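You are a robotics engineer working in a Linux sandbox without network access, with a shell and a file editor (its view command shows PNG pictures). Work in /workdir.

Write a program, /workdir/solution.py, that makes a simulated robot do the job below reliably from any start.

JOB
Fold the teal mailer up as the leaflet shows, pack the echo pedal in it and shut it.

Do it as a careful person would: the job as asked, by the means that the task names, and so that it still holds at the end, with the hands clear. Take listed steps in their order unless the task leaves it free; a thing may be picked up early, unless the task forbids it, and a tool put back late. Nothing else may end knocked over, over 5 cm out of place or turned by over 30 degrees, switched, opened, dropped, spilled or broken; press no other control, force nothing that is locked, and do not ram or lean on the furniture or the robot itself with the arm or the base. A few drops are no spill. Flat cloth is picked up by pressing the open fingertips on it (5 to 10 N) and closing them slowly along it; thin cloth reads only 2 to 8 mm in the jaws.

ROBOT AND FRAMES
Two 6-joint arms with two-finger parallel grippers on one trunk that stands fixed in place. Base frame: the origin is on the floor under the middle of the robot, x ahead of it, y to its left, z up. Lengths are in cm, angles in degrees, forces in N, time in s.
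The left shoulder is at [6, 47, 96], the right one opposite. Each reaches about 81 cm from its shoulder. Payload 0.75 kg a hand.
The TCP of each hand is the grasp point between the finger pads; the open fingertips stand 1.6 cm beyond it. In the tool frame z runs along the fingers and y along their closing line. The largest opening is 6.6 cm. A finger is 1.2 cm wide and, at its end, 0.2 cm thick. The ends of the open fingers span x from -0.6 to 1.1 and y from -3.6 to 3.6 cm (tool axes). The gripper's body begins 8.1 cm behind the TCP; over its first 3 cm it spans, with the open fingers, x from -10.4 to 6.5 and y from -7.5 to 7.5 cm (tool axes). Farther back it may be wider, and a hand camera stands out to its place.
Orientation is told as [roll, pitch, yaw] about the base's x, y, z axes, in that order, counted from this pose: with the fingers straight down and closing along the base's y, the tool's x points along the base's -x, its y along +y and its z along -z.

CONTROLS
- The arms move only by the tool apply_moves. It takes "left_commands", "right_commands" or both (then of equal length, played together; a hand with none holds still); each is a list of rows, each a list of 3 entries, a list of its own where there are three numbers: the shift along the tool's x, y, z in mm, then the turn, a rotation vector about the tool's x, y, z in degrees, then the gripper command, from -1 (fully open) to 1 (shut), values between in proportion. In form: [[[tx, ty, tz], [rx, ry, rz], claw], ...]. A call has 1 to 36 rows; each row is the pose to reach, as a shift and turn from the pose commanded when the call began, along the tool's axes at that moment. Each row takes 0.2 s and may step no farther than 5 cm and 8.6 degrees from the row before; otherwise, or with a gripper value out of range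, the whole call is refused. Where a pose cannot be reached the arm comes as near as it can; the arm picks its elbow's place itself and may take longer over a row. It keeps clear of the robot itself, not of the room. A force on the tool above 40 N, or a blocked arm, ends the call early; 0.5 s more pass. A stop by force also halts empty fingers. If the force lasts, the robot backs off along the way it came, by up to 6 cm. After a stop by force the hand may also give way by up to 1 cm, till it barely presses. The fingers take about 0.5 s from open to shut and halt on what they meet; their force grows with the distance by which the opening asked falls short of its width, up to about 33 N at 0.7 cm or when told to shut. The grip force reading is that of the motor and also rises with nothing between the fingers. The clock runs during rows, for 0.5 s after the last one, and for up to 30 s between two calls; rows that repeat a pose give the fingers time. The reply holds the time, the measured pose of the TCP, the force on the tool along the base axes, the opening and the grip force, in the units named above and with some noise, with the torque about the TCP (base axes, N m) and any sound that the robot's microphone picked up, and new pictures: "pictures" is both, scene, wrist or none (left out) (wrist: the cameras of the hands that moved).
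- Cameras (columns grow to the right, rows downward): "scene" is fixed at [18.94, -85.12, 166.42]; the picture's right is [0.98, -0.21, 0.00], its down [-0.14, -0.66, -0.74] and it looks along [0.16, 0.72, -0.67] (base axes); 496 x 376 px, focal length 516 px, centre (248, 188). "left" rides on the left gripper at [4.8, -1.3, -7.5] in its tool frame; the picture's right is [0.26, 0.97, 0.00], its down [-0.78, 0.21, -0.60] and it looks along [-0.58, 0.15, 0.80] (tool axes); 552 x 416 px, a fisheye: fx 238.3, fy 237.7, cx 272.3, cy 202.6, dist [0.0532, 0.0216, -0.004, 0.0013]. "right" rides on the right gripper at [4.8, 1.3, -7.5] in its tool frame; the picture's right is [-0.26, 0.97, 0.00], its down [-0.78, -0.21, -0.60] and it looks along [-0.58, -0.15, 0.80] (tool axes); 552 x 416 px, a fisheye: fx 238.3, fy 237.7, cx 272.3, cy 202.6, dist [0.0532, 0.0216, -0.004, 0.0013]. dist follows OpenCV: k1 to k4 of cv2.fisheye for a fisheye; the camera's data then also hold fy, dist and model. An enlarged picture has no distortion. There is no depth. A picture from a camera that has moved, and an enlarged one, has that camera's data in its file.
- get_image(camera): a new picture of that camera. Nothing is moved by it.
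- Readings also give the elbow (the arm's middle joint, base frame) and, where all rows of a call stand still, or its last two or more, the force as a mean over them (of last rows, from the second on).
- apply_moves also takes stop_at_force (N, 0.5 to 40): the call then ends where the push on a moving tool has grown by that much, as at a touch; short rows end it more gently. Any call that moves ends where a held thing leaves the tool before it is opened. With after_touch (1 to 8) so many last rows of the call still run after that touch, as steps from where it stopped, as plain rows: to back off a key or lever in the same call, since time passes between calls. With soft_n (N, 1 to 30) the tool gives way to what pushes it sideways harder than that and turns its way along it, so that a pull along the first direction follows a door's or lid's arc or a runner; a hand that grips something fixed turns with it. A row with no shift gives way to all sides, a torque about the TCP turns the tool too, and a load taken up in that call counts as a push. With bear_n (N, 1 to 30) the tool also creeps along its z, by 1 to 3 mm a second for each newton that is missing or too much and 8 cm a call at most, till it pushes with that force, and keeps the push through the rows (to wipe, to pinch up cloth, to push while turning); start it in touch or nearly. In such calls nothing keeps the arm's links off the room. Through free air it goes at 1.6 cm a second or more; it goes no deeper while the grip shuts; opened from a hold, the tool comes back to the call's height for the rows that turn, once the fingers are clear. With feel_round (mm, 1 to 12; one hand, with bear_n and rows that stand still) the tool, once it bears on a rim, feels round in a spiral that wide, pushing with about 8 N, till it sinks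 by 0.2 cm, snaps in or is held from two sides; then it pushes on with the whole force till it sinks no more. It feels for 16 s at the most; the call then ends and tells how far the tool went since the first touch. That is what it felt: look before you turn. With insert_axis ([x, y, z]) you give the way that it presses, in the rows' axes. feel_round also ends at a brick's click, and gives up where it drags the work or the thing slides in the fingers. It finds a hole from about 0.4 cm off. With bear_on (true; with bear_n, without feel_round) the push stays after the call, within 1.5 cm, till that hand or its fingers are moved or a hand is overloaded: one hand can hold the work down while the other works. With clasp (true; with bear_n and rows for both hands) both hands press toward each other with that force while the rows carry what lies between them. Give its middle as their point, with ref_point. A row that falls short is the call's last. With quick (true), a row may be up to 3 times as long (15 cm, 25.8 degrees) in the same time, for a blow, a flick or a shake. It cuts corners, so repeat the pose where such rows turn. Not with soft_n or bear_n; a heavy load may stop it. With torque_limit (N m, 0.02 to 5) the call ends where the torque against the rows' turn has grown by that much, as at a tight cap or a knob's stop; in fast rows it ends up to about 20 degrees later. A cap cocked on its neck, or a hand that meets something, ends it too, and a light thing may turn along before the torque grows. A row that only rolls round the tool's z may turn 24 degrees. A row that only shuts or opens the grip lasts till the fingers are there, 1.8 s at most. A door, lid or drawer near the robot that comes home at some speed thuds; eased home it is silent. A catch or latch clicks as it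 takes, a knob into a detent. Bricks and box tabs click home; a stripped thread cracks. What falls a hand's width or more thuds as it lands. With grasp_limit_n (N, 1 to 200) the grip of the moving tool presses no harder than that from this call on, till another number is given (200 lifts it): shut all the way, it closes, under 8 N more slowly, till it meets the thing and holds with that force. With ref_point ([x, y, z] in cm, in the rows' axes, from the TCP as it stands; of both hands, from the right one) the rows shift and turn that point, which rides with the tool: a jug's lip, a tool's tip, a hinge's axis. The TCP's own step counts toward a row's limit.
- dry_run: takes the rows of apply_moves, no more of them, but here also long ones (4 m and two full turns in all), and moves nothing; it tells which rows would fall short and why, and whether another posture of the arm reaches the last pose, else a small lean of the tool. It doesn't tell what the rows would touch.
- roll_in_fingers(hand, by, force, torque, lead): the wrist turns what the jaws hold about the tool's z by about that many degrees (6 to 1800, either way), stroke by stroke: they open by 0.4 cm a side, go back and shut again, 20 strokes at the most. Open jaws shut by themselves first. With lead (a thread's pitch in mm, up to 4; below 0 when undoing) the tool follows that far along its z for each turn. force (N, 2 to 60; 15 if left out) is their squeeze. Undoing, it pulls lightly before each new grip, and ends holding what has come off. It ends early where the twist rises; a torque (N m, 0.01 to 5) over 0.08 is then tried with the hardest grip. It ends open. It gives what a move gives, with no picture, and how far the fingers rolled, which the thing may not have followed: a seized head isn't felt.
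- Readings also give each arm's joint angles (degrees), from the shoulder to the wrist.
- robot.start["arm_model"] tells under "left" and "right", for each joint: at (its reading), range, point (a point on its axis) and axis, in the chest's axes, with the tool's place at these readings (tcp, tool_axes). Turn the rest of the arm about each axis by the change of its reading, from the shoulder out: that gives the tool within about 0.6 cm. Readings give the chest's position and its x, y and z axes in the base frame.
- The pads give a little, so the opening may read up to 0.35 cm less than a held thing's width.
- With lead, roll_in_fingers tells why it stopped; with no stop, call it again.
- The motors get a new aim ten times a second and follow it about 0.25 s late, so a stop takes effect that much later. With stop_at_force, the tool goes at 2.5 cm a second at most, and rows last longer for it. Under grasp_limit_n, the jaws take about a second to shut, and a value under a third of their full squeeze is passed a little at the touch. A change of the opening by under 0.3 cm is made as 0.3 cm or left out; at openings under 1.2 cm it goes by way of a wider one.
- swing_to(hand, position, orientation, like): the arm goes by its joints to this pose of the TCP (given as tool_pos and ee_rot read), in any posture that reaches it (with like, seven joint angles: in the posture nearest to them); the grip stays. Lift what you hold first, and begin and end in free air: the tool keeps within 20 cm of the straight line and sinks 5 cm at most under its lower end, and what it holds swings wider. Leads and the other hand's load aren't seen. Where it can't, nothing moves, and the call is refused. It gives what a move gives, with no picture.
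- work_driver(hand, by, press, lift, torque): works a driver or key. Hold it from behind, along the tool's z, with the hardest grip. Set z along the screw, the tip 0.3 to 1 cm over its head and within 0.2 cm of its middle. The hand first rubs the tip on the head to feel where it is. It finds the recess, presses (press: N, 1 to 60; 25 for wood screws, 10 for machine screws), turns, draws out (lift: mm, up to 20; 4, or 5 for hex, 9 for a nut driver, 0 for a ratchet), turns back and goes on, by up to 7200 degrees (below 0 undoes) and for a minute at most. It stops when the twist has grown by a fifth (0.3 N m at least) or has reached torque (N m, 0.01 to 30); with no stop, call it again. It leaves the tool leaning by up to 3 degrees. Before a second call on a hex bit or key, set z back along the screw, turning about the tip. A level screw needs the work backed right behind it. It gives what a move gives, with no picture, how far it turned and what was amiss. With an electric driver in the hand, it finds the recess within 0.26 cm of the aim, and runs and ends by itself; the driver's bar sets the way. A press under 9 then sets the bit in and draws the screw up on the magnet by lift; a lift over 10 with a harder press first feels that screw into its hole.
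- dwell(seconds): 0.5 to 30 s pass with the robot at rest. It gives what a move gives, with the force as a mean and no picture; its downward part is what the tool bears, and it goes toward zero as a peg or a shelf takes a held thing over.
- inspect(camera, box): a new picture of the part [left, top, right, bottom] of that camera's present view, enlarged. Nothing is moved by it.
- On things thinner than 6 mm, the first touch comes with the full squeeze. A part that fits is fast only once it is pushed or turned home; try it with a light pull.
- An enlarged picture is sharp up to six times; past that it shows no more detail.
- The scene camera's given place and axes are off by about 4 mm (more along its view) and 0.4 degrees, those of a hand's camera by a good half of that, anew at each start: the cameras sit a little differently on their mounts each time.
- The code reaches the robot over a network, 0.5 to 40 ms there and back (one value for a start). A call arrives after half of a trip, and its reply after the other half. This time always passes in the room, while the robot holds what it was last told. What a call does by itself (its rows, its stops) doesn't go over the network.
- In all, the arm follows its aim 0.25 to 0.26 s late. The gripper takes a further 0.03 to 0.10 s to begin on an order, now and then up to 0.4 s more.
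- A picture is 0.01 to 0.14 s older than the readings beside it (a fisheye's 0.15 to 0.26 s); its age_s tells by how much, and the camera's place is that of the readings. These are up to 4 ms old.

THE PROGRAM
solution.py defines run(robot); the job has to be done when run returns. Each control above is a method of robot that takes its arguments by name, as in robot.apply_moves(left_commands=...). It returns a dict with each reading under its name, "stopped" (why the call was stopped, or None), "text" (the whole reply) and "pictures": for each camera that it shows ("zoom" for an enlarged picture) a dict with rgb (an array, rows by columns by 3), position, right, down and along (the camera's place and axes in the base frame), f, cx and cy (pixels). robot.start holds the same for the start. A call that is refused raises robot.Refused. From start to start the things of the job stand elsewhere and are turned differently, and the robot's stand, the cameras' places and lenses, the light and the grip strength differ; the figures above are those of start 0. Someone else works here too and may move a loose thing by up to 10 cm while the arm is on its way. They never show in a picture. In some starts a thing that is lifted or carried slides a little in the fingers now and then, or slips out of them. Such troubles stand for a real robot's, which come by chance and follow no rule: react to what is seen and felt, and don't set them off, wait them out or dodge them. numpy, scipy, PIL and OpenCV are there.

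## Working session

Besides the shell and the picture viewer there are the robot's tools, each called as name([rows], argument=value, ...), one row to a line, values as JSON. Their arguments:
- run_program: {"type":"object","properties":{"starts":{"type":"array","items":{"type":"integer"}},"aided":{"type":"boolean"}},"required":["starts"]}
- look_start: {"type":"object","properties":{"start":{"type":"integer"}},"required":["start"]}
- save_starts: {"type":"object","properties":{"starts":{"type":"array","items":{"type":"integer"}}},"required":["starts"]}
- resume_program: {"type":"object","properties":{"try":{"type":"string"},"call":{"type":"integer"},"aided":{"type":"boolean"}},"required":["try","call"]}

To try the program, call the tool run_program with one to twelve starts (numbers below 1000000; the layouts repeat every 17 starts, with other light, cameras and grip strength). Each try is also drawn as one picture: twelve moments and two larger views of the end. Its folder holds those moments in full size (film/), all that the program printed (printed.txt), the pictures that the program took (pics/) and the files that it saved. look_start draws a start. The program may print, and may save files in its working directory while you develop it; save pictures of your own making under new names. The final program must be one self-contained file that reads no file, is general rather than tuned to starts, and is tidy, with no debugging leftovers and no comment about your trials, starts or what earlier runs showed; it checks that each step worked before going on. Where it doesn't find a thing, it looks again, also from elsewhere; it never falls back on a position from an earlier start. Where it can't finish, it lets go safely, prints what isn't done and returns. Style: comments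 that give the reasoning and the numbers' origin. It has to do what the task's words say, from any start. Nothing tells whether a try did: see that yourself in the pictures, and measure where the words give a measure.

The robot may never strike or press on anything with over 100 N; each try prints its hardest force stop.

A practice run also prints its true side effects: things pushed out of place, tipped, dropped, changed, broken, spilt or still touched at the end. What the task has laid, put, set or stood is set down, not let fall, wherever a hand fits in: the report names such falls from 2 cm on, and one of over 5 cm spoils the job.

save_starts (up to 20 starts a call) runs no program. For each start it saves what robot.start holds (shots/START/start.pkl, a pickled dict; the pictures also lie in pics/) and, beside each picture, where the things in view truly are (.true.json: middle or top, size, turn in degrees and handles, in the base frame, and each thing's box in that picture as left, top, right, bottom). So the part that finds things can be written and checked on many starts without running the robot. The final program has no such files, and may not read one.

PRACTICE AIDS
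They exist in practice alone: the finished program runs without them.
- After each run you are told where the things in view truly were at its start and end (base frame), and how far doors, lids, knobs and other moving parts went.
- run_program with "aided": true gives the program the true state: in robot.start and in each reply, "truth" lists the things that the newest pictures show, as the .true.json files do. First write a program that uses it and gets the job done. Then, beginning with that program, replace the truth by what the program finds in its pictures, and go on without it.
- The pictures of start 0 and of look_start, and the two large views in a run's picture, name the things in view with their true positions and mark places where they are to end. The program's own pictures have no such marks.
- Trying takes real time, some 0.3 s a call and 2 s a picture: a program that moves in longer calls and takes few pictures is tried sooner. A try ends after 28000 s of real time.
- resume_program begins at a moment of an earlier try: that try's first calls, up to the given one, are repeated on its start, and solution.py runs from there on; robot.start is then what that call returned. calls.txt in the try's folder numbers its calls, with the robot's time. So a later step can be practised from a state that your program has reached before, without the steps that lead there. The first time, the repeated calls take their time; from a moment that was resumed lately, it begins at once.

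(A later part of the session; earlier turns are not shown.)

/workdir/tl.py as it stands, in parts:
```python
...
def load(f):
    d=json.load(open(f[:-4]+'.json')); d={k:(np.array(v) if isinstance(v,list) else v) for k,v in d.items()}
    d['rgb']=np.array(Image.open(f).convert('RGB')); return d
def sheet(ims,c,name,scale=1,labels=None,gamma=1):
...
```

run_program(starts=[7,10], aided=true)

```text
start 7: the program ran to its end; ended at 63 s after 24 calls; force stops 0; side effects: none; picture: runs/010_start7/film.png
truly, at the start (base frame, cm): teal mailer middle [31.0, -0.5, 74.1], turned -85.0 degrees; echo pedal middle [52.3, -21.7, 76.1], turned -93.0 degrees; teal mailer inside top [31.4, -0.4, 74.3], turned -85.0 degrees; teal mailer right inner wall middle [32.5, -19.1, 74.1], turned to 0.0 degrees (shut 90.0, open 0.0); teal mailer left back ear middle [38.5, 12.3, 74.1], turned to 0.0 degrees (shut 90.0, open 0.0); teal mailer left outer wall middle [29.9, 12.1, 74.1], turned to -0.0 degrees (shut 90.0, open 0.0); teal mailer right wall top middle [32.3, -16.1, 74.1], turned to 0.0 degrees (shut 90.0, open 0.0); teal mailer left wall top middle [29.7, 15.2, 74.1], turned to 0.0 degrees (shut 90.0, open 0.0); teal mailer back wall middle [39.6, 0.2, 74.1], turned to -0.0 degrees (shut 90.0, open 0.0); teal mailer right back ear middle [40.5, -11.8, 74.1], turned to 0.0 degrees (shut 90.0, open 0.0); teal mailer left inner wall middle [29.4, 18.2, 74.1], turned to 0.0 degrees (shut 90.0, open 0.0); teal mailer right outer wall middle [32.0, -13.0, 74.1], turned to -0.0 degrees (shut 90.0, open 0.0); teal mailer left lid wing middle [47.3, 11.6, 74.1], turned to 0.0 degrees (shut 90.0, open 0.0); teal mailer left front ear middle [21.5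, 10.9, 74.1], turned to -0.0 degrees (shut 90.0, open 0.0); teal mailer lid middle [48.1, 0.9, 74.1], turned to -0.0 degrees (shut 90.0, open 0.0); teal mailer front wall middle [22.4, -1.2, 74.1], turned to 0.0 degrees (shut 90.0, open 0.0)
truly, at the end (base frame, cm): teal mailer middle [31.0, -0.5, 74.1], turned -85.0 degrees; echo pedal middle [52.3, -21.7, 76.1], turned -93.0 degrees; teal mailer inside top [31.4, -0.4, 74.3], turned -85.0 degrees; teal mailer left back ear middle [38.5, 12.3, 74.1], turned to 0.0 degrees (shut 90.0, open 0.0); teal mailer right back ear middle [40.5, -11.8, 74.1], turned to 0.0 degrees (shut 90.0, open 0.0); teal mailer right wall top middle [32.3, -16.1, 74.1], turned to 0.0 degrees (shut 90.0, open 0.0); teal mailer right inner wall middle [32.5, -19.1, 74.1], turned to 0.0 degrees (shut 90.0, open 0.0); teal mailer right outer wall middle [32.0, -13.0, 74.1], turned to -0.0 degrees (shut 90.0, open 0.0); teal mailer left wall top middle [29.7, 15.2, 74.1], turned to 0.0 degrees (shut 90.0, open 0.0); teal mailer left inner wall middle [29.4, 18.2, 74.1], turned to 0.0 degrees (shut 90.0, open 0.0); teal mailer left lid wing middle [47.3, 11.6, 74.1], turned to 0.0 degrees (shut 90.0, open 0.0); teal mailer left outer wall middle [29.9, 12.1, 74.1], turned to -0.0 degrees (shut 90.0, open 0.0); teal mailer right lid wing middle [49.1, -9.7, 74.1], turned to 0.0 degrees (shut 90.0, open 0.0); teal mailer right front ear middle [23.5, -13.2, 74.1], turned to -0.0 degrees (shut 90.0, open 0.0); teal mailer back wall middle [39.6, 0.2, 74.1], turned to -0.0 degrees (shut 90.0, open 0.0); teal mailer lid middle [48.1, 0.9, 74.1], turned to -0.0 degrees (shut 90.0, open 0.0)
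truly, parts that move: teal mailer right inner wall turns from 90 (shut) to 0 (open) degrees: 0 at the start, 0 to 0 on the way, 0 at the end; teal mailer left back ear turns from 90 (shut) to 0 (open) degrees: 0 at the start, 0 to 0 on the way, 0 at the end; teal mailer left outer wall turns from 90 (shut) to 0 (open) degrees: -0 at the start, -0 to -0 on the way, -0 at the end; teal mailer right wall top turns from 90 (shut) to 0 (open) degrees: 0 at the start, 0 to 0 on the way, 0 at the end; teal mailer left wall top turns from 90 (shut) to 0 (open) degrees: 0 at the start, 0 to 0 on the way, 0 at the end; teal mailer back wall turns from 90 (shut) to 0 (open) degrees: -0 at the start, -0 to -0 on the way, -0 at the end; teal mailer right back ear turns from 90 (shut) to 0 (open) degrees: 0 at the start, 0 to 0 on the way, 0 at the end; teal mailer left inner wall turns from 90 (shut) to 0 (open) degrees: 0 at the start, 0 to 0 on the way, 0 at the end
0.12 -0.05] [-1. -1. -1. -1.  1. -1.] tip [-0.17  0.15 -0.39]
r err [ 0.12  0.47  0.25  0.14 -0.29 -0.26] [-1. -1. -1. -1.  1. -1.] tip [-0.19 -0.06 -0.44]
l err [-0.1   0.33  0.41  0.19 -0.04 -0.32] [ 1.  1. -1. -1. -1.  1.] tip [-0.2   0.29 -0.5 ]
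r err [-0.11  0.53  0.18 -0.31  0.28  0.27] [ 1.  1. -1. -1. -1.  1.] tip [-0.24 -0.29 -0.64]
l err [-0.16  0.52 -0.08  0.77  0.25 -0.79] [ 1.  1.  1. -1. -1.  1.] tip [-0.11  0.15 -0.38]
r err [-0.17  0.52 -0.11  0.76  0.07 -0.7 ] [ 1.  1.  1. -1. -1.  1.] tip [-0.03 -0.09 -0.35]
l err [ 0.18  0.34  0.33 -0.25  0.04  0.15] [-1.  1. -1.  1.  1. -1.] tip [-0.31  0.14 -0.45]
r err [ 0.08  0.34  0.59  0.04 -0.44 -0.16] [-1.  1. -1.  1.  1. -1.] tip [-0.27 -0.18 -0.55]
l err [-0.01  0.48 -0.07 -0.16  0.26  0.11] [ 1.  1.  1. -1. -1. -1.] tip [-0.14  0.1  -0.37]
r err [-0.01  0.48 -0.01  0.14  0.08 -0.1 ] [ 1.  1.  1. -1. -1. -1.] tip [-0.12 -0.14 -0.4 ]
l err [ 0.09  0.78 -0.11 -0.17  0.02 -0.01] [-1. -1.  1. -1. -1.  1.] tip [-0.11  0.05 -0.5 ]
r err [-0.01  0.88 -0.05  0.12  0.14 -0.02] [-1. -1.  1. -1. -1.  1.] tip [-0.13 -0.08 -0.58]
l err [-0.04  0.49  0.31 -0.13 -0.21  0.01] [ 1.  1. -1. -1.  1.  1.] tip [-0.17  0.26 -0.54]
r err [-0.14  0.39  0.17 -0.03  0.01 -0.3 ] [ 1.  1. -1. -1.  1.  1.] tip [-0.13 -0.22 -0.35]
l err [ 0.04  0.66 -0.15 -0.29  0.09  0.54] [-1. -1.  1.  1. -1. -1.] tip [-0.08  0.09 -0.43]
r err [ 0.04  0.86 -0.09 -0.29  0.12  0.23] [-1. -1.  1.  1. -1. -1.] tip [-0.12 -0.06 -0.55]
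l err [-0.19  0.48  0.24  0.01 -0.07  0.05] [ 1.  1. -1. -1.  1.  1.] tip [-0.06  0.24 -0.42]
r err [-0.1   0.38  0.2   0.3   0.05 -0.56] [ 1.  1. -1. -1.  1.  1.] tip [-0.18 -0.17 -0.37]
l err [-0.15  0.41 -0.25  0.27  0.11 -0.39] [ 1.  1.  1. -1. -1.  1.] tip [ 0.06 -0.01 -0.17]
r err [ 0.05  0.31 -0.28  0.07  0.44 -0.2 ] [ 1.  1.  1. -1. -1.  1.] tip [-0.09  0.   -0.11]
l err [-0.04  0.33 -0.14 -0.01  0.04 -0.01] [-1. -1.  1.  1. -1. -1.] tip [-0.05  0.02 -0.16]
r err [ 0.05  0.44 -0.07  0.29  0.06 -0.41] [-1. -1.  1.  1. -1. -1.] tip [-0.12 -0.07 -0.31]
l err [ 0.1   0.19  0.52  0.12 -0.34 -0.15] [-1.  1. -1.  1.  1. -1.] tip [-0.26  0.16 -0.31]
r err [ 0.19  0.09  0.19 -0.28  0.09  0.34] [-1.  1. -1.  1.  1. -1.] tip [-0.24 -0.08 -0.16]
l err [-0.02  0.64  0.23 -0.22  0.28  0.17] [ 1.  1. -1. -1.  1.  1.] tip [-0.28  0.3  -0.61]
r err [-0.03  0.34  0.29  0.08  0.   -0.14] [ 1.  1. -1. -1.  1.  1.] tip [-0.22 -0.21 -0.45]
l err [ 0.08  0.54  0.03 -0.62  0.18  0.47]
r err [-0.03  0.34  0.19  0.08 -0.1  -0.14]

start 10: the program ran to its end; ended at 63 s after 24 calls; force stops 0; side effects: none; picture: runs/010_start10/film.png
truly, at the start (base frame, cm): teal mailer middle [31.6, -4.0, 74.1], turned -71.0 degrees; echo pedal middle [60.5, -25.0, 76.1], turned 32.0 degrees; teal mailer inside top [32.0, -3.9, 74.3], turned -71.0 degrees; teal mailer left back ear middle [35.7, 10.2, 74.1], turned to 0.0 degrees (shut 90.0, open 0.0); teal mailer left outer wall middle [27.5, 7.9, 74.1], turned to -0.0 degrees (shut 90.0, open 0.0); teal mailer left wall top middle [26.5, 10.8, 74.1], turned to 0.0 degrees (shut 90.0, open 0.0); teal mailer left inner wall middle [25.5, 13.7, 74.1], turned to 0.0 degrees (shut 90.0, open 0.0); teal mailer left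 lid wing middle [44.4, 11.8, 74.1], turned to 0.0 degrees (shut 90.0, open 0.0); teal mailer back wall middle [39.8, -1.2, 74.1], turned to -0.0 degrees (shut 90.0, open 0.0); teal mailer lid middle [47.8, 1.6, 74.1], turned to -0.0 degrees (shut 90.0, open 0.0); teal mailer left front ear middle [19.6, 4.7, 74.1], turned to -0.0 degrees (shut 90.0, open 0.0); teal mailer right inner wall middle [37.7, -21.7, 74.1], turned to 0.0 degrees (shut 90.0, open 0.0); teal mailer right wall top middle [36.7, -18.8, 74.1], turned to 0.0 degrees (shut 90.0, open 0.0); teal mailer front wall middle [23.4, -6.8, 74.1], turned to 0.0 degrees (shut 90.0, open 0.0); teal mailer right outer wall middle [35.7, -15.9, 74.1], turned to -0.0 degrees (shut 90.0, open 0.0); teal mailer right front ear middle [27.5, -18.2, 74.1], turned to -0.0 degrees (shut 90.0, open 0.0)
truly, at the end (base frame, cm): teal mailer middle [31.6, -4.0, 74.1], turned -71.0 degrees; echo pedal middle [60.5, -25.0, 76.1], turned 32.0 degrees; teal mailer inside top [32.0, -3.9, 74.3], turned -71.0 degrees; teal mailer right outer wall middle [35.7, -15.9, 74.1], turned to -0.0 degrees (shut 90.0, open 0.0); teal mailer right wall top middle [36.7, -18.8, 74.1], turned to 0.0 degrees (shut 90.0, open 0.0); teal mailer right inner wall middle [37.7, -21.7, 74.1], turned to 0.0 degrees (shut 90.0, open 0.0); teal mailer right back ear middle [43.6, -12.6, 74.1], turned to 0.0 degrees (shut 90.0, open 0.0); teal mailer left back ear middle [35.7, 10.2, 74.1], turned to 0.0 degrees (shut 90.0, open 0.0); teal mailer left lid wing middle [44.4, 11.8, 74.1], turned to 0.0 degrees (shut 90.0, open 0.0); teal mailer right front ear middle [27.5, -18.2, 74.1], turned to -0.0 degrees (shut 90.0, open 0.0); teal mailer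 left wall top middle [26.5, 10.8, 74.1], turned to 0.0 degrees (shut 90.0, open 0.0); teal mailer left inner wall middle [25.5, 13.7, 74.1], turned to 0.0 degrees (shut 90.0, open 0.0); teal mailer left outer wall middle [27.5, 7.9, 74.1], turned to -0.0 degrees (shut 90.0, open 0.0); teal mailer back wall middle [39.8, -1.2, 74.1], turned to -0.0 degrees (shut 90.0, open 0.0); teal mailer right lid wing middle [51.4, -8.5, 74.1], turned to 0.0 degrees (shut 90.0, open 0.0); teal mailer front wall middle [23.4, -6.8, 74.1], turned to 0.0 degrees (shut 90.0, open 0.0)
truly, parts that move: teal mailer left back ear turns from 90 (shut) to 0 (open) degrees: 0 at the start, 0 to 0 on the way, 0 at the end; teal mailer left outer wall turns from 90 (shut) to 0 (open) degrees: -0 at the start, -0 to -0 on the way, -0 at the end; teal mailer left wall top turns from 90 (shut) to 0 (open) degrees: 0 at the start, 0 to 0 on the way, 0 at the end; teal mailer left inner wall turns from 90 (shut) to 0 (open) degrees: 0 at the start, 0 to 0 on the way, 0 at the end; teal mailer left lid wing turns from 90 (shut) to 0 (open) degrees: 0 at the start, 0 to 0 on the way, 0 at the end; teal mailer back wall turns from 90 (shut) to 0 (open) degrees: -0 at the start, -0 to -0 on the way, -0 at the end; teal mailer lid turns from 90 (shut) to 0 (open) degrees: -0 at the start, -0 to -0 on the way, -0 at the end; teal mailer left front ear turns from 90 (shut) to 0 (open) degrees: -0 at the start, -0 to -0 on the way, -0 at the end
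0.21 -0.5 ] [-1. -1. -1. -1.  1. -1.] tip [-0.2   0.14 -0.53]
r err [ 0.22  0.57  0.14 -0.21 -0.27  0.34] [-1. -1. -1. -1.  1. -1.] tip [-0.19 -0.04 -0.48]
l err [-0.22  0.28  0.37  0.12  0.27 -0.17] [ 1.  1. -1. -1. -1.  1.] tip [-0.2   0.39 -0.49]
r err [-0.2   0.53  0.17  0.24  0.21 -0.53] [ 1.  1. -1. -1. -1.  1.] tip [-0.17 -0.29 -0.58]
l err [-0.08  0.48 -0.02 -0.21  0.16  0.16] [ 1.  1.  1. -1. -1.  1.] tip [-0.07  0.17 -0.32]
r err [ 0.14  0.52 -0.11 -0.29 -0.1   0.6 ] [ 1.  1.  1. -1. -1.  1.] tip [-0.12 -0.04 -0.38]
l err [ 0.06  0.3   0.59  0.17 -0.45 -0.1 ] [-1.  1. -1.  1.  1. -1.] tip [-0.27  0.16 -0.49]
r err [ 0.08  0.34  0.29 -0.2  -0.01  0.24] [-1.  1. -1.  1.  1. -1.] tip [-0.25 -0.16 -0.44]
l err [ 0.07  0.54 -0.11 -0.43  0.37  0.37] [ 1.  1.  1. -1. -1. -1.] tip [-0.18  0.11 -0.39]
r err [ 0.09  0.58 -0.11 -0.51  0.21  0.4 ] [ 1.  1.  1. -1. -1. -1.] tip [-0.15 -0.13 -0.46]
l err [-0.03  0.93 -0.15  0.45  0.03 -0.56] [-1. -1.  1. -1. -1.  1.] tip [-0.14  0.03 -0.58]
r err [ 0.09  0.78 -0.15 -0.02  0.07 -0.12] [-1. -1.  1. -1. -1.  1.] tip [-0.07 -0.01 -0.46]
l err [ 0.04  0.55 -0.03 -0.    0.29 -0.23] [ 1.  1. -1. -1.  1.  1.] tip [-0.22  0.16 -0.44]
r err [-0.04  0.39  0.57  0.02 -0.06  0.  ] [ 1.  1. -1. -1.  1.  1.] tip [-0.31 -0.33 -0.53]
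l err [ 0.02  0.81 -0.19 -0.26  0.2   0.09] [-1. -1.  1.  1. -1. -1.] tip [-0.09  0.03 -0.52]
r err [-0.06  0.86  0.01  0.16 -0.16 -0.37] [-1. -1.  1.  1. -1. -1.] tip [-0.07 -0.1  -0.59]
l err [-0.01  0.33  0.3  -0.06  0.04 -0.2 ] [ 1.  1. -1. -1.  1.  1.] tip [-0.19  0.24 -0.42]
r err [ 0.01  0.48  0.4  -0.14 -0.12 -0.06] [ 1.  1. -1. -1.  1.  1.] tip [-0.25 -0.25 -0.58]
l err [-0.07  0.46 -0.39  0.3   0.12 -0.34] [ 1.  1.  1. -1. -1.  1.] tip [ 0.03 -0.09 -0.17]
r err [ 0.05  0.21  0.11  0.12 -0.04 -0.  ] [ 1.  1.  1. -1. -1.  1.] tip [-0.11 -0.09 -0.18]
l err [ 0.04  0.39 -0.08  0.32 -0.06 -0.45] [-1. -1.  1.  1. -1. -1.] tip [-0.07  0.01 -0.24]
r err [ 0.06  0.54 -0.08  0.64 -0.12 -0.61] [-1. -1.  1.  1. -1. -1.] tip [-0.1   0.04 -0.3 ]
l err [ 0.28 -0.16  0.48 -0.65 -0.03  0.6 ] [-1.  1. -1.  1.  1. -1.] tip [-0.33  0.1  -0.14]
r err [ 0.1   0.39  0.18 -0.33  0.01  0.34] [-1.  1. -1.  1.  1. -1.] tip [-0.21 -0.11 -0.33]
l err [-0.14  0.49  0.19 -0.09  0.09 -0.08] [ 1.  1. -1. -1.  1.  1.] tip [-0.14  0.25 -0.47]
r err [-0.02  0.44  0.49 -0.17 -0.07  0.26] [ 1.  1. -1. -1.  1.  1.] tip [-0.27 -0.26 -0.6 ]
l err [-0.04  0.39  0.09 -0.09  0.09 -0.18]
r err [ 0.08  0.44  0.19 -0.17 -0.17  0.26]
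```

View /workdir/start0/pics/000_scene.png

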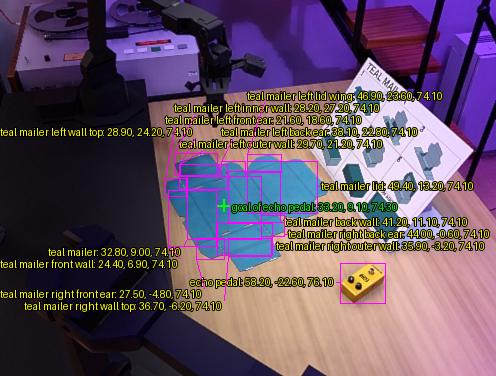

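```bash
cd /workdir && head -19 runs/010_start7/printed.txt; head -19 runs/010_start10/printed.txt
```

```text
l q [ 50.   6. 100.   0.  75.  30.] err [ 0.    0.46  0.23  0.   -0.19  0.1 ] [ 1.  1. -1.  0. -1.  1.] tip [-0.03  0.06 -0.46]
r q [ 50.   6. 100.   0.  75.  30.] err [0.1  0.36 0.23 0.   0.01 0.3 ] [ 1.  1. -1.  0. -1.  1.] tip [-0.17 -0.08 -0.37]
l q [ 41.   7. 120.  25.  34.  52.] err [ 0.07  0.44 -0.03 -0.25  0.26  0.32] [-1.  1.  1.  1. -1.  1.] tip [-0.16  0.08 -0.39]
r q [ 40.   7. 120.  25.  33.  52.] err [-0.23  0.34  0.17  0.45 -0.04 -0.38] [-1.  1.  1.  1. -1.  1.] tip [-0.04 -0.12 -0.31]
l q [ 36.  17. 109.  40.  57. -38.] err [-0.07  0.48  0.19 -0.28 -0.14  0.05] [ 1.  1. -1. -1.  1. -1.] tip [-0.06  0.25 -0.53]
r q [ 36.  17. 109.  40.  57. -38.] err [ 0.03  0.68 -0.11 -0.58  0.06  0.25] [ 1.  1. -1. -1.  1. -1.] tip [-0.07 -0.12 -0.48]
l q [ 43.  31.  79.   3.  82. -48.] err [-0.22  0.63  0.26  0.06 -0.15 -0.18] [ 1.  1. -1. -1.  1. -1.] tip [-0.06  0.25 -0.64]
r q [ 43.  31.  79.   3.  82. -48.] err [-0.02  0.63  0.06  0.06 -0.05 -0.08] [ 1.  1. -1. -1.  1. -1.] tip [-0.12 -0.08 -0.51]
l q [ 66.  13. 115. -32.  51.  26.] err [ 0.04  0.21 -0.02  0.39 -0.21 -0.23] [ 1. -1.  1. -1. -1.  1.] tip [-0.14 -0.01 -0.19]
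r q [ 66.  13. 115. -32.  51.  26.] err [ 0.04  0.31 -0.02  0.29 -0.01 -0.23] [ 1. -1.  1. -1. -1.  1.] tip [-0.09 -0.06 -0.24]
l q [ 30.   7. 128.  64.  32. -33.] err [-0.02  0.47  0.15 -0.58 -0.18  0.3 ] [-1.  1.  1.  1.  1. -1.] tip [-0.15  0.17 -0.46]
r q [ 30.   7. 128.  65.  32. -34.] err [-0.02  0.47 -0.05 -0.18  0.02 -0.1 ] [-1.  1.  1.  1.  1. -1.] tip [-0.03 -0.04 -0.33]
l q [42. 18. 92.  7. 79. 60.] err [ 0.08  0.59  0.17 -0.12  0.01 -0.05] [ 1.  1. -1. -1.  1.  1.] tip [-0.14  0.11 -0.43]
r q [42. 18. 91.  7. 79. 60.] err [ 0.08  0.59 -0.03 -0.22  0.11 -0.15] [ 1.  1. -1. -1.  1.  1.] tip [-0.05 -0.11 -0.38]
[30.75 -2.25 h6.0] 
[30.58 -0.62 h4.6]  [30.58 -0.62 74.08] [0.07 0.07 0.08 0.08] 3861 3929 true [30.99 -0.47 h4.7]  2.012807212
[ 0.6  -0.04 -0.36 -0.8   1.26  0.2 ] [-0.2   0.02  0.26  0.05 -0.15  0.01]
[-0.71 -0.64  0.7   1.9   0.39 -0.81] [-0.19 -0.03  0.06 -0.21 -0.11 -0.02]
[ 0.35 -0.08 -0.8   0.36 -0.11  0.09] [0.02 0.02 0.03 0.05 0.04 0.04]
l q [ 50.   6. 100.   0.  75.  30.] err [ 0.    0.46  0.33  0.1  -0.19  0.1 ] [ 1.  1. -1.  0. -1.  1.] tip [-0.12  0.1  -0.48]
r q [ 50.   6. 100.   0.  75.  30.] err [-0.1   0.76  0.23  0.1  -0.29 -0.1 ] [ 1.  1. -1.  0. -1.  1.] tip [-0.03 -0.05 -0.63]
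l q [ 41.   7. 120.  25.  34.  52.] err [-0.13  0.54 -0.23 -0.25  0.46  0.12] [-1.  1.  1.  1. -1.  1.] tip [-0.05  0.13 -0.36]
r q [ 41.   7. 120.  25.  33.  52.] err [-0.03  0.44  0.07  0.05  0.06  0.02] [-1.  1.  1.  1. -1.  1.] tip [-0.12 -0.11 -0.34]
l q [ 36.  17. 109.  40.  57. -38.] err [-0.07  0.68  0.09 -0.18  0.06 -0.15] [ 1.  1. -1. -1.  1. -1.] tip [-0.13  0.17 -0.52]
r q [ 36.  17. 109.  40.  57. -38.] err [ 0.03  0.78  0.09 -0.38 -0.14  0.05] [ 1.  1. -1. -1.  1. -1.] tip [-0.11 -0.19 -0.63]
l q [ 43.  31.  79.   3.  82. -48.] err [-0.02  0.63  0.16 -0.04  0.15 -0.18] [ 1.  1. -1. -1.  1. -1.] tip [-0.14  0.21 -0.54]
r q [ 43.  31.  79.   3.  82. -48.] err [-0.02  0.73  0.06 -0.14 -0.05 -0.28] [ 1.  1. -1. -1.  1. -1.] tip [-0.08 -0.15 -0.61]
l q [ 66.  13. 115. -32.  51.  26.] err [ 0.14  0.41  0.28  0.19 -0.21 -0.03] [ 1. -1.  1. -1. -1.  1.] tip [-0.21  0.16 -0.42]
r q [ 66.  13. 115. -33.  51.  26.] err [ 0.04  0.41  0.08  0.09 -0.21 -0.13] [ 1. -1.  1. -1. -1.  1.] tip [-0.07 -0.07 -0.33]
l q [ 30.   7. 128.  64.  32. -33.] err [-0.02  0.47 -0.05 -0.58 -0.08  0.3 ] [-1.  1.  1.  1.  1. -1.] tip [-0.05  0.11 -0.35]
r q [ 30.   7. 128.  65.  32. -34.] err [-0.12  0.47  0.15 -0.08 -0.18 -0.1 ] [-1.  1.  1.  1.  1. -1.] tip [-0.09 -0.16 -0.44]
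l q [42. 18. 92.  7. 79. 60.] err [ 0.08  0.49  0.27 -0.22  0.01 -0.15] [ 1.  1. -1. -1.  1.  1.] tip [-0.12  0.16 -0.48]
r q [42. 18. 92.  7. 78. 60.] err [ 0.08  0.69  0.17 -0.02 -0.29  0.15] [ 1.  1. -1. -1.  1.  1.] tip [-0.12 -0.02 -0.6 ]
[30.75 -3.00 h18.0] 
[31.86 -3.88 h19.3]  [31.86 -3.88 73.76] [0.07 0.07 0.08 0.08] 3830 3902 true [31.59 -3.99 h19.0]  2.014856399
[ 0.78  0.41 -0.3  -2.57 -0.53 -3.64] [ 0.26 -0.11 -0.18 -0.32  0.09  0.03]
[ 0.9   0.36 -0.   -2.95 -1.09  1.49] [ 0.2  -0.07  0.28  0.14 -0.32  0.04]
[ 0.61 -0.03  0.43 -0.31  0.41  0.01] [0.02 0.03 0.02 0.06 0.04 0.05]
```

```bash
cd /workdir && ls runs/010_start7/film runs/010_start7 && python3 -c "
import pickle
s=pickle.load(open('shots/7/start.pkl','rb'))
print(s['arm_model']['left']['range'])
from tl import *
fs=sorted(glob.glob('runs/010_start7/film/*.png'))
print(Image.open(fs[0]).size)
sheet([fs[2],fs[4],fs[6],fs[-1]],2,'m1.png',gamma=.6)
"
```

```text
runs/010_start7:
calls.txt
film
film.png
log.pkl
pics
printed.txt
solution.py

runs/010_start7/film:
00_0s.png
01_4s.png
02_11s.png
03_16s.png
04_23s.png
05_28s.png
06_34s.png
07_40s.png
08_46s.png
09_53s.png
10_63s.png
11_63s.png
[[-175.0, 175.0], [-104.0, 70.0], [0.0, 0.0], [2.0, 178.0], [-175.0, 175.0], [-105.0, 126.0], [-175.0, 175.0]]
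(640, 400)
```

View /workdir/m1.png

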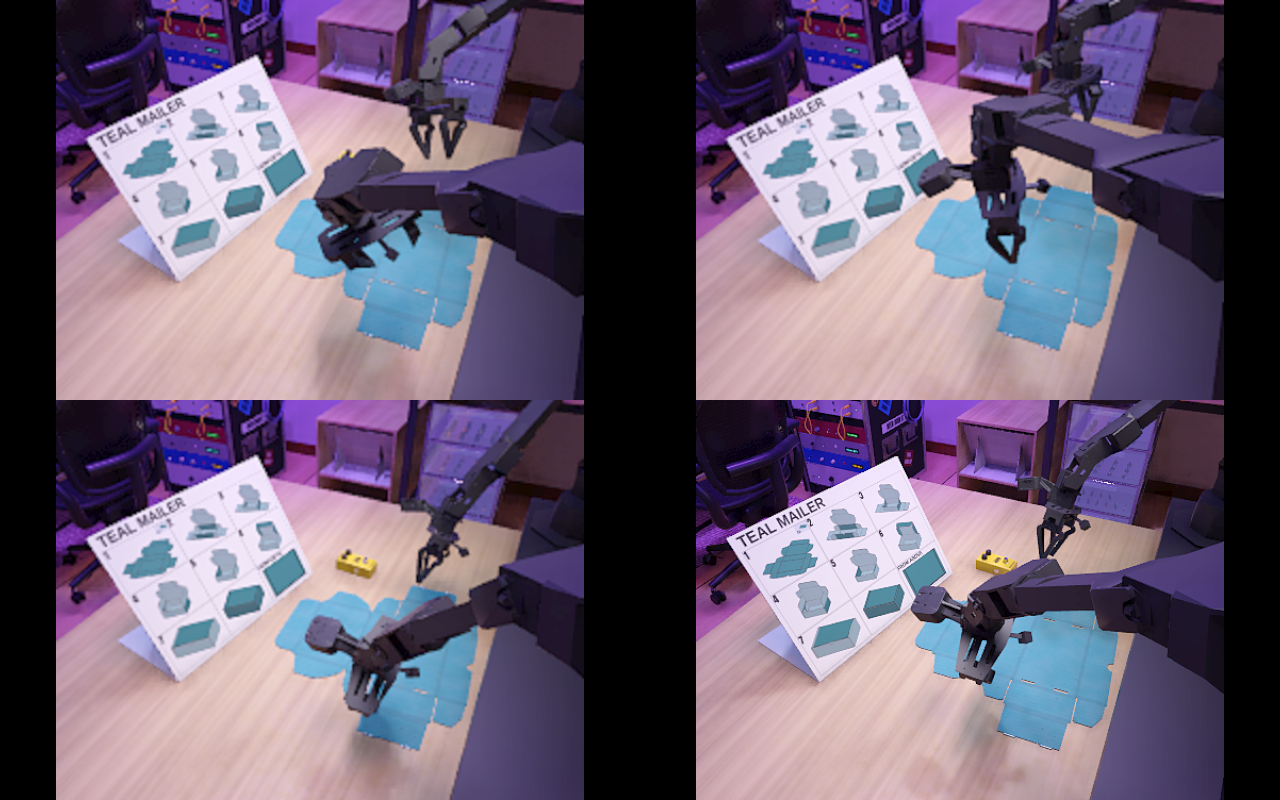

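```bash
cd /workdir && for g in osmesa egl; do MUJOCO_GL=$g timeout 60 python3 -c "
import mujoco
m=mujoco.MjModel.from_xml_string('<mujoco><worldbody><light pos=\"0 0 3\"/><geom size=\".1\"/></worldbody></mujoco>');d=mujoco.MjData(m);mujoco.mj_forward(m,d)
r=mujoco.Renderer(m,100,100);r.update_scene(d);print('$g',r.render().mean())" 2>&1 | tail -1; done; python3 -c "
import pickle
s=pickle.load(open('shots/7/start.pkl','rb'))
print(s.keys()); print(s['truth'][:4]); print(s['arm_model']['left']['point'])
l=pickle.load(open('runs/010_start7/log.pkl','rb')); print(l[5][2]['text'][:900])
"
```

```text
AttributeError: 'NoneType' object has no attribute 'glGetError'
AttributeError: 'NoneType' object has no attribute 'eglQueryString'
dict_keys(['stopped', 'text', 't', 'left_tool_pos', 'left_ee_rot', 'left_wrist_force', 'left_torque', 'left_gripper_width', 'left_gripper_force', 'left_joint angles', 'left_elbow', 'right_tool_pos', 'right_ee_rot', 'right_wrist_force', 'right_torque', 'right_gripper_width', 'right_gripper_force', 'right_joint angles', 'right_elbow', 'chest position', 'chest axes', 'pictures', 'arm_model'])Traceback (most recent call last):
  File "<string>", line 4, in <module>
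    print(s.keys()); print(s['truth'][:4]); print(s['arm_model']['left']['point'])
                           ~^^^^^^^^^
KeyError: 'truth'
```

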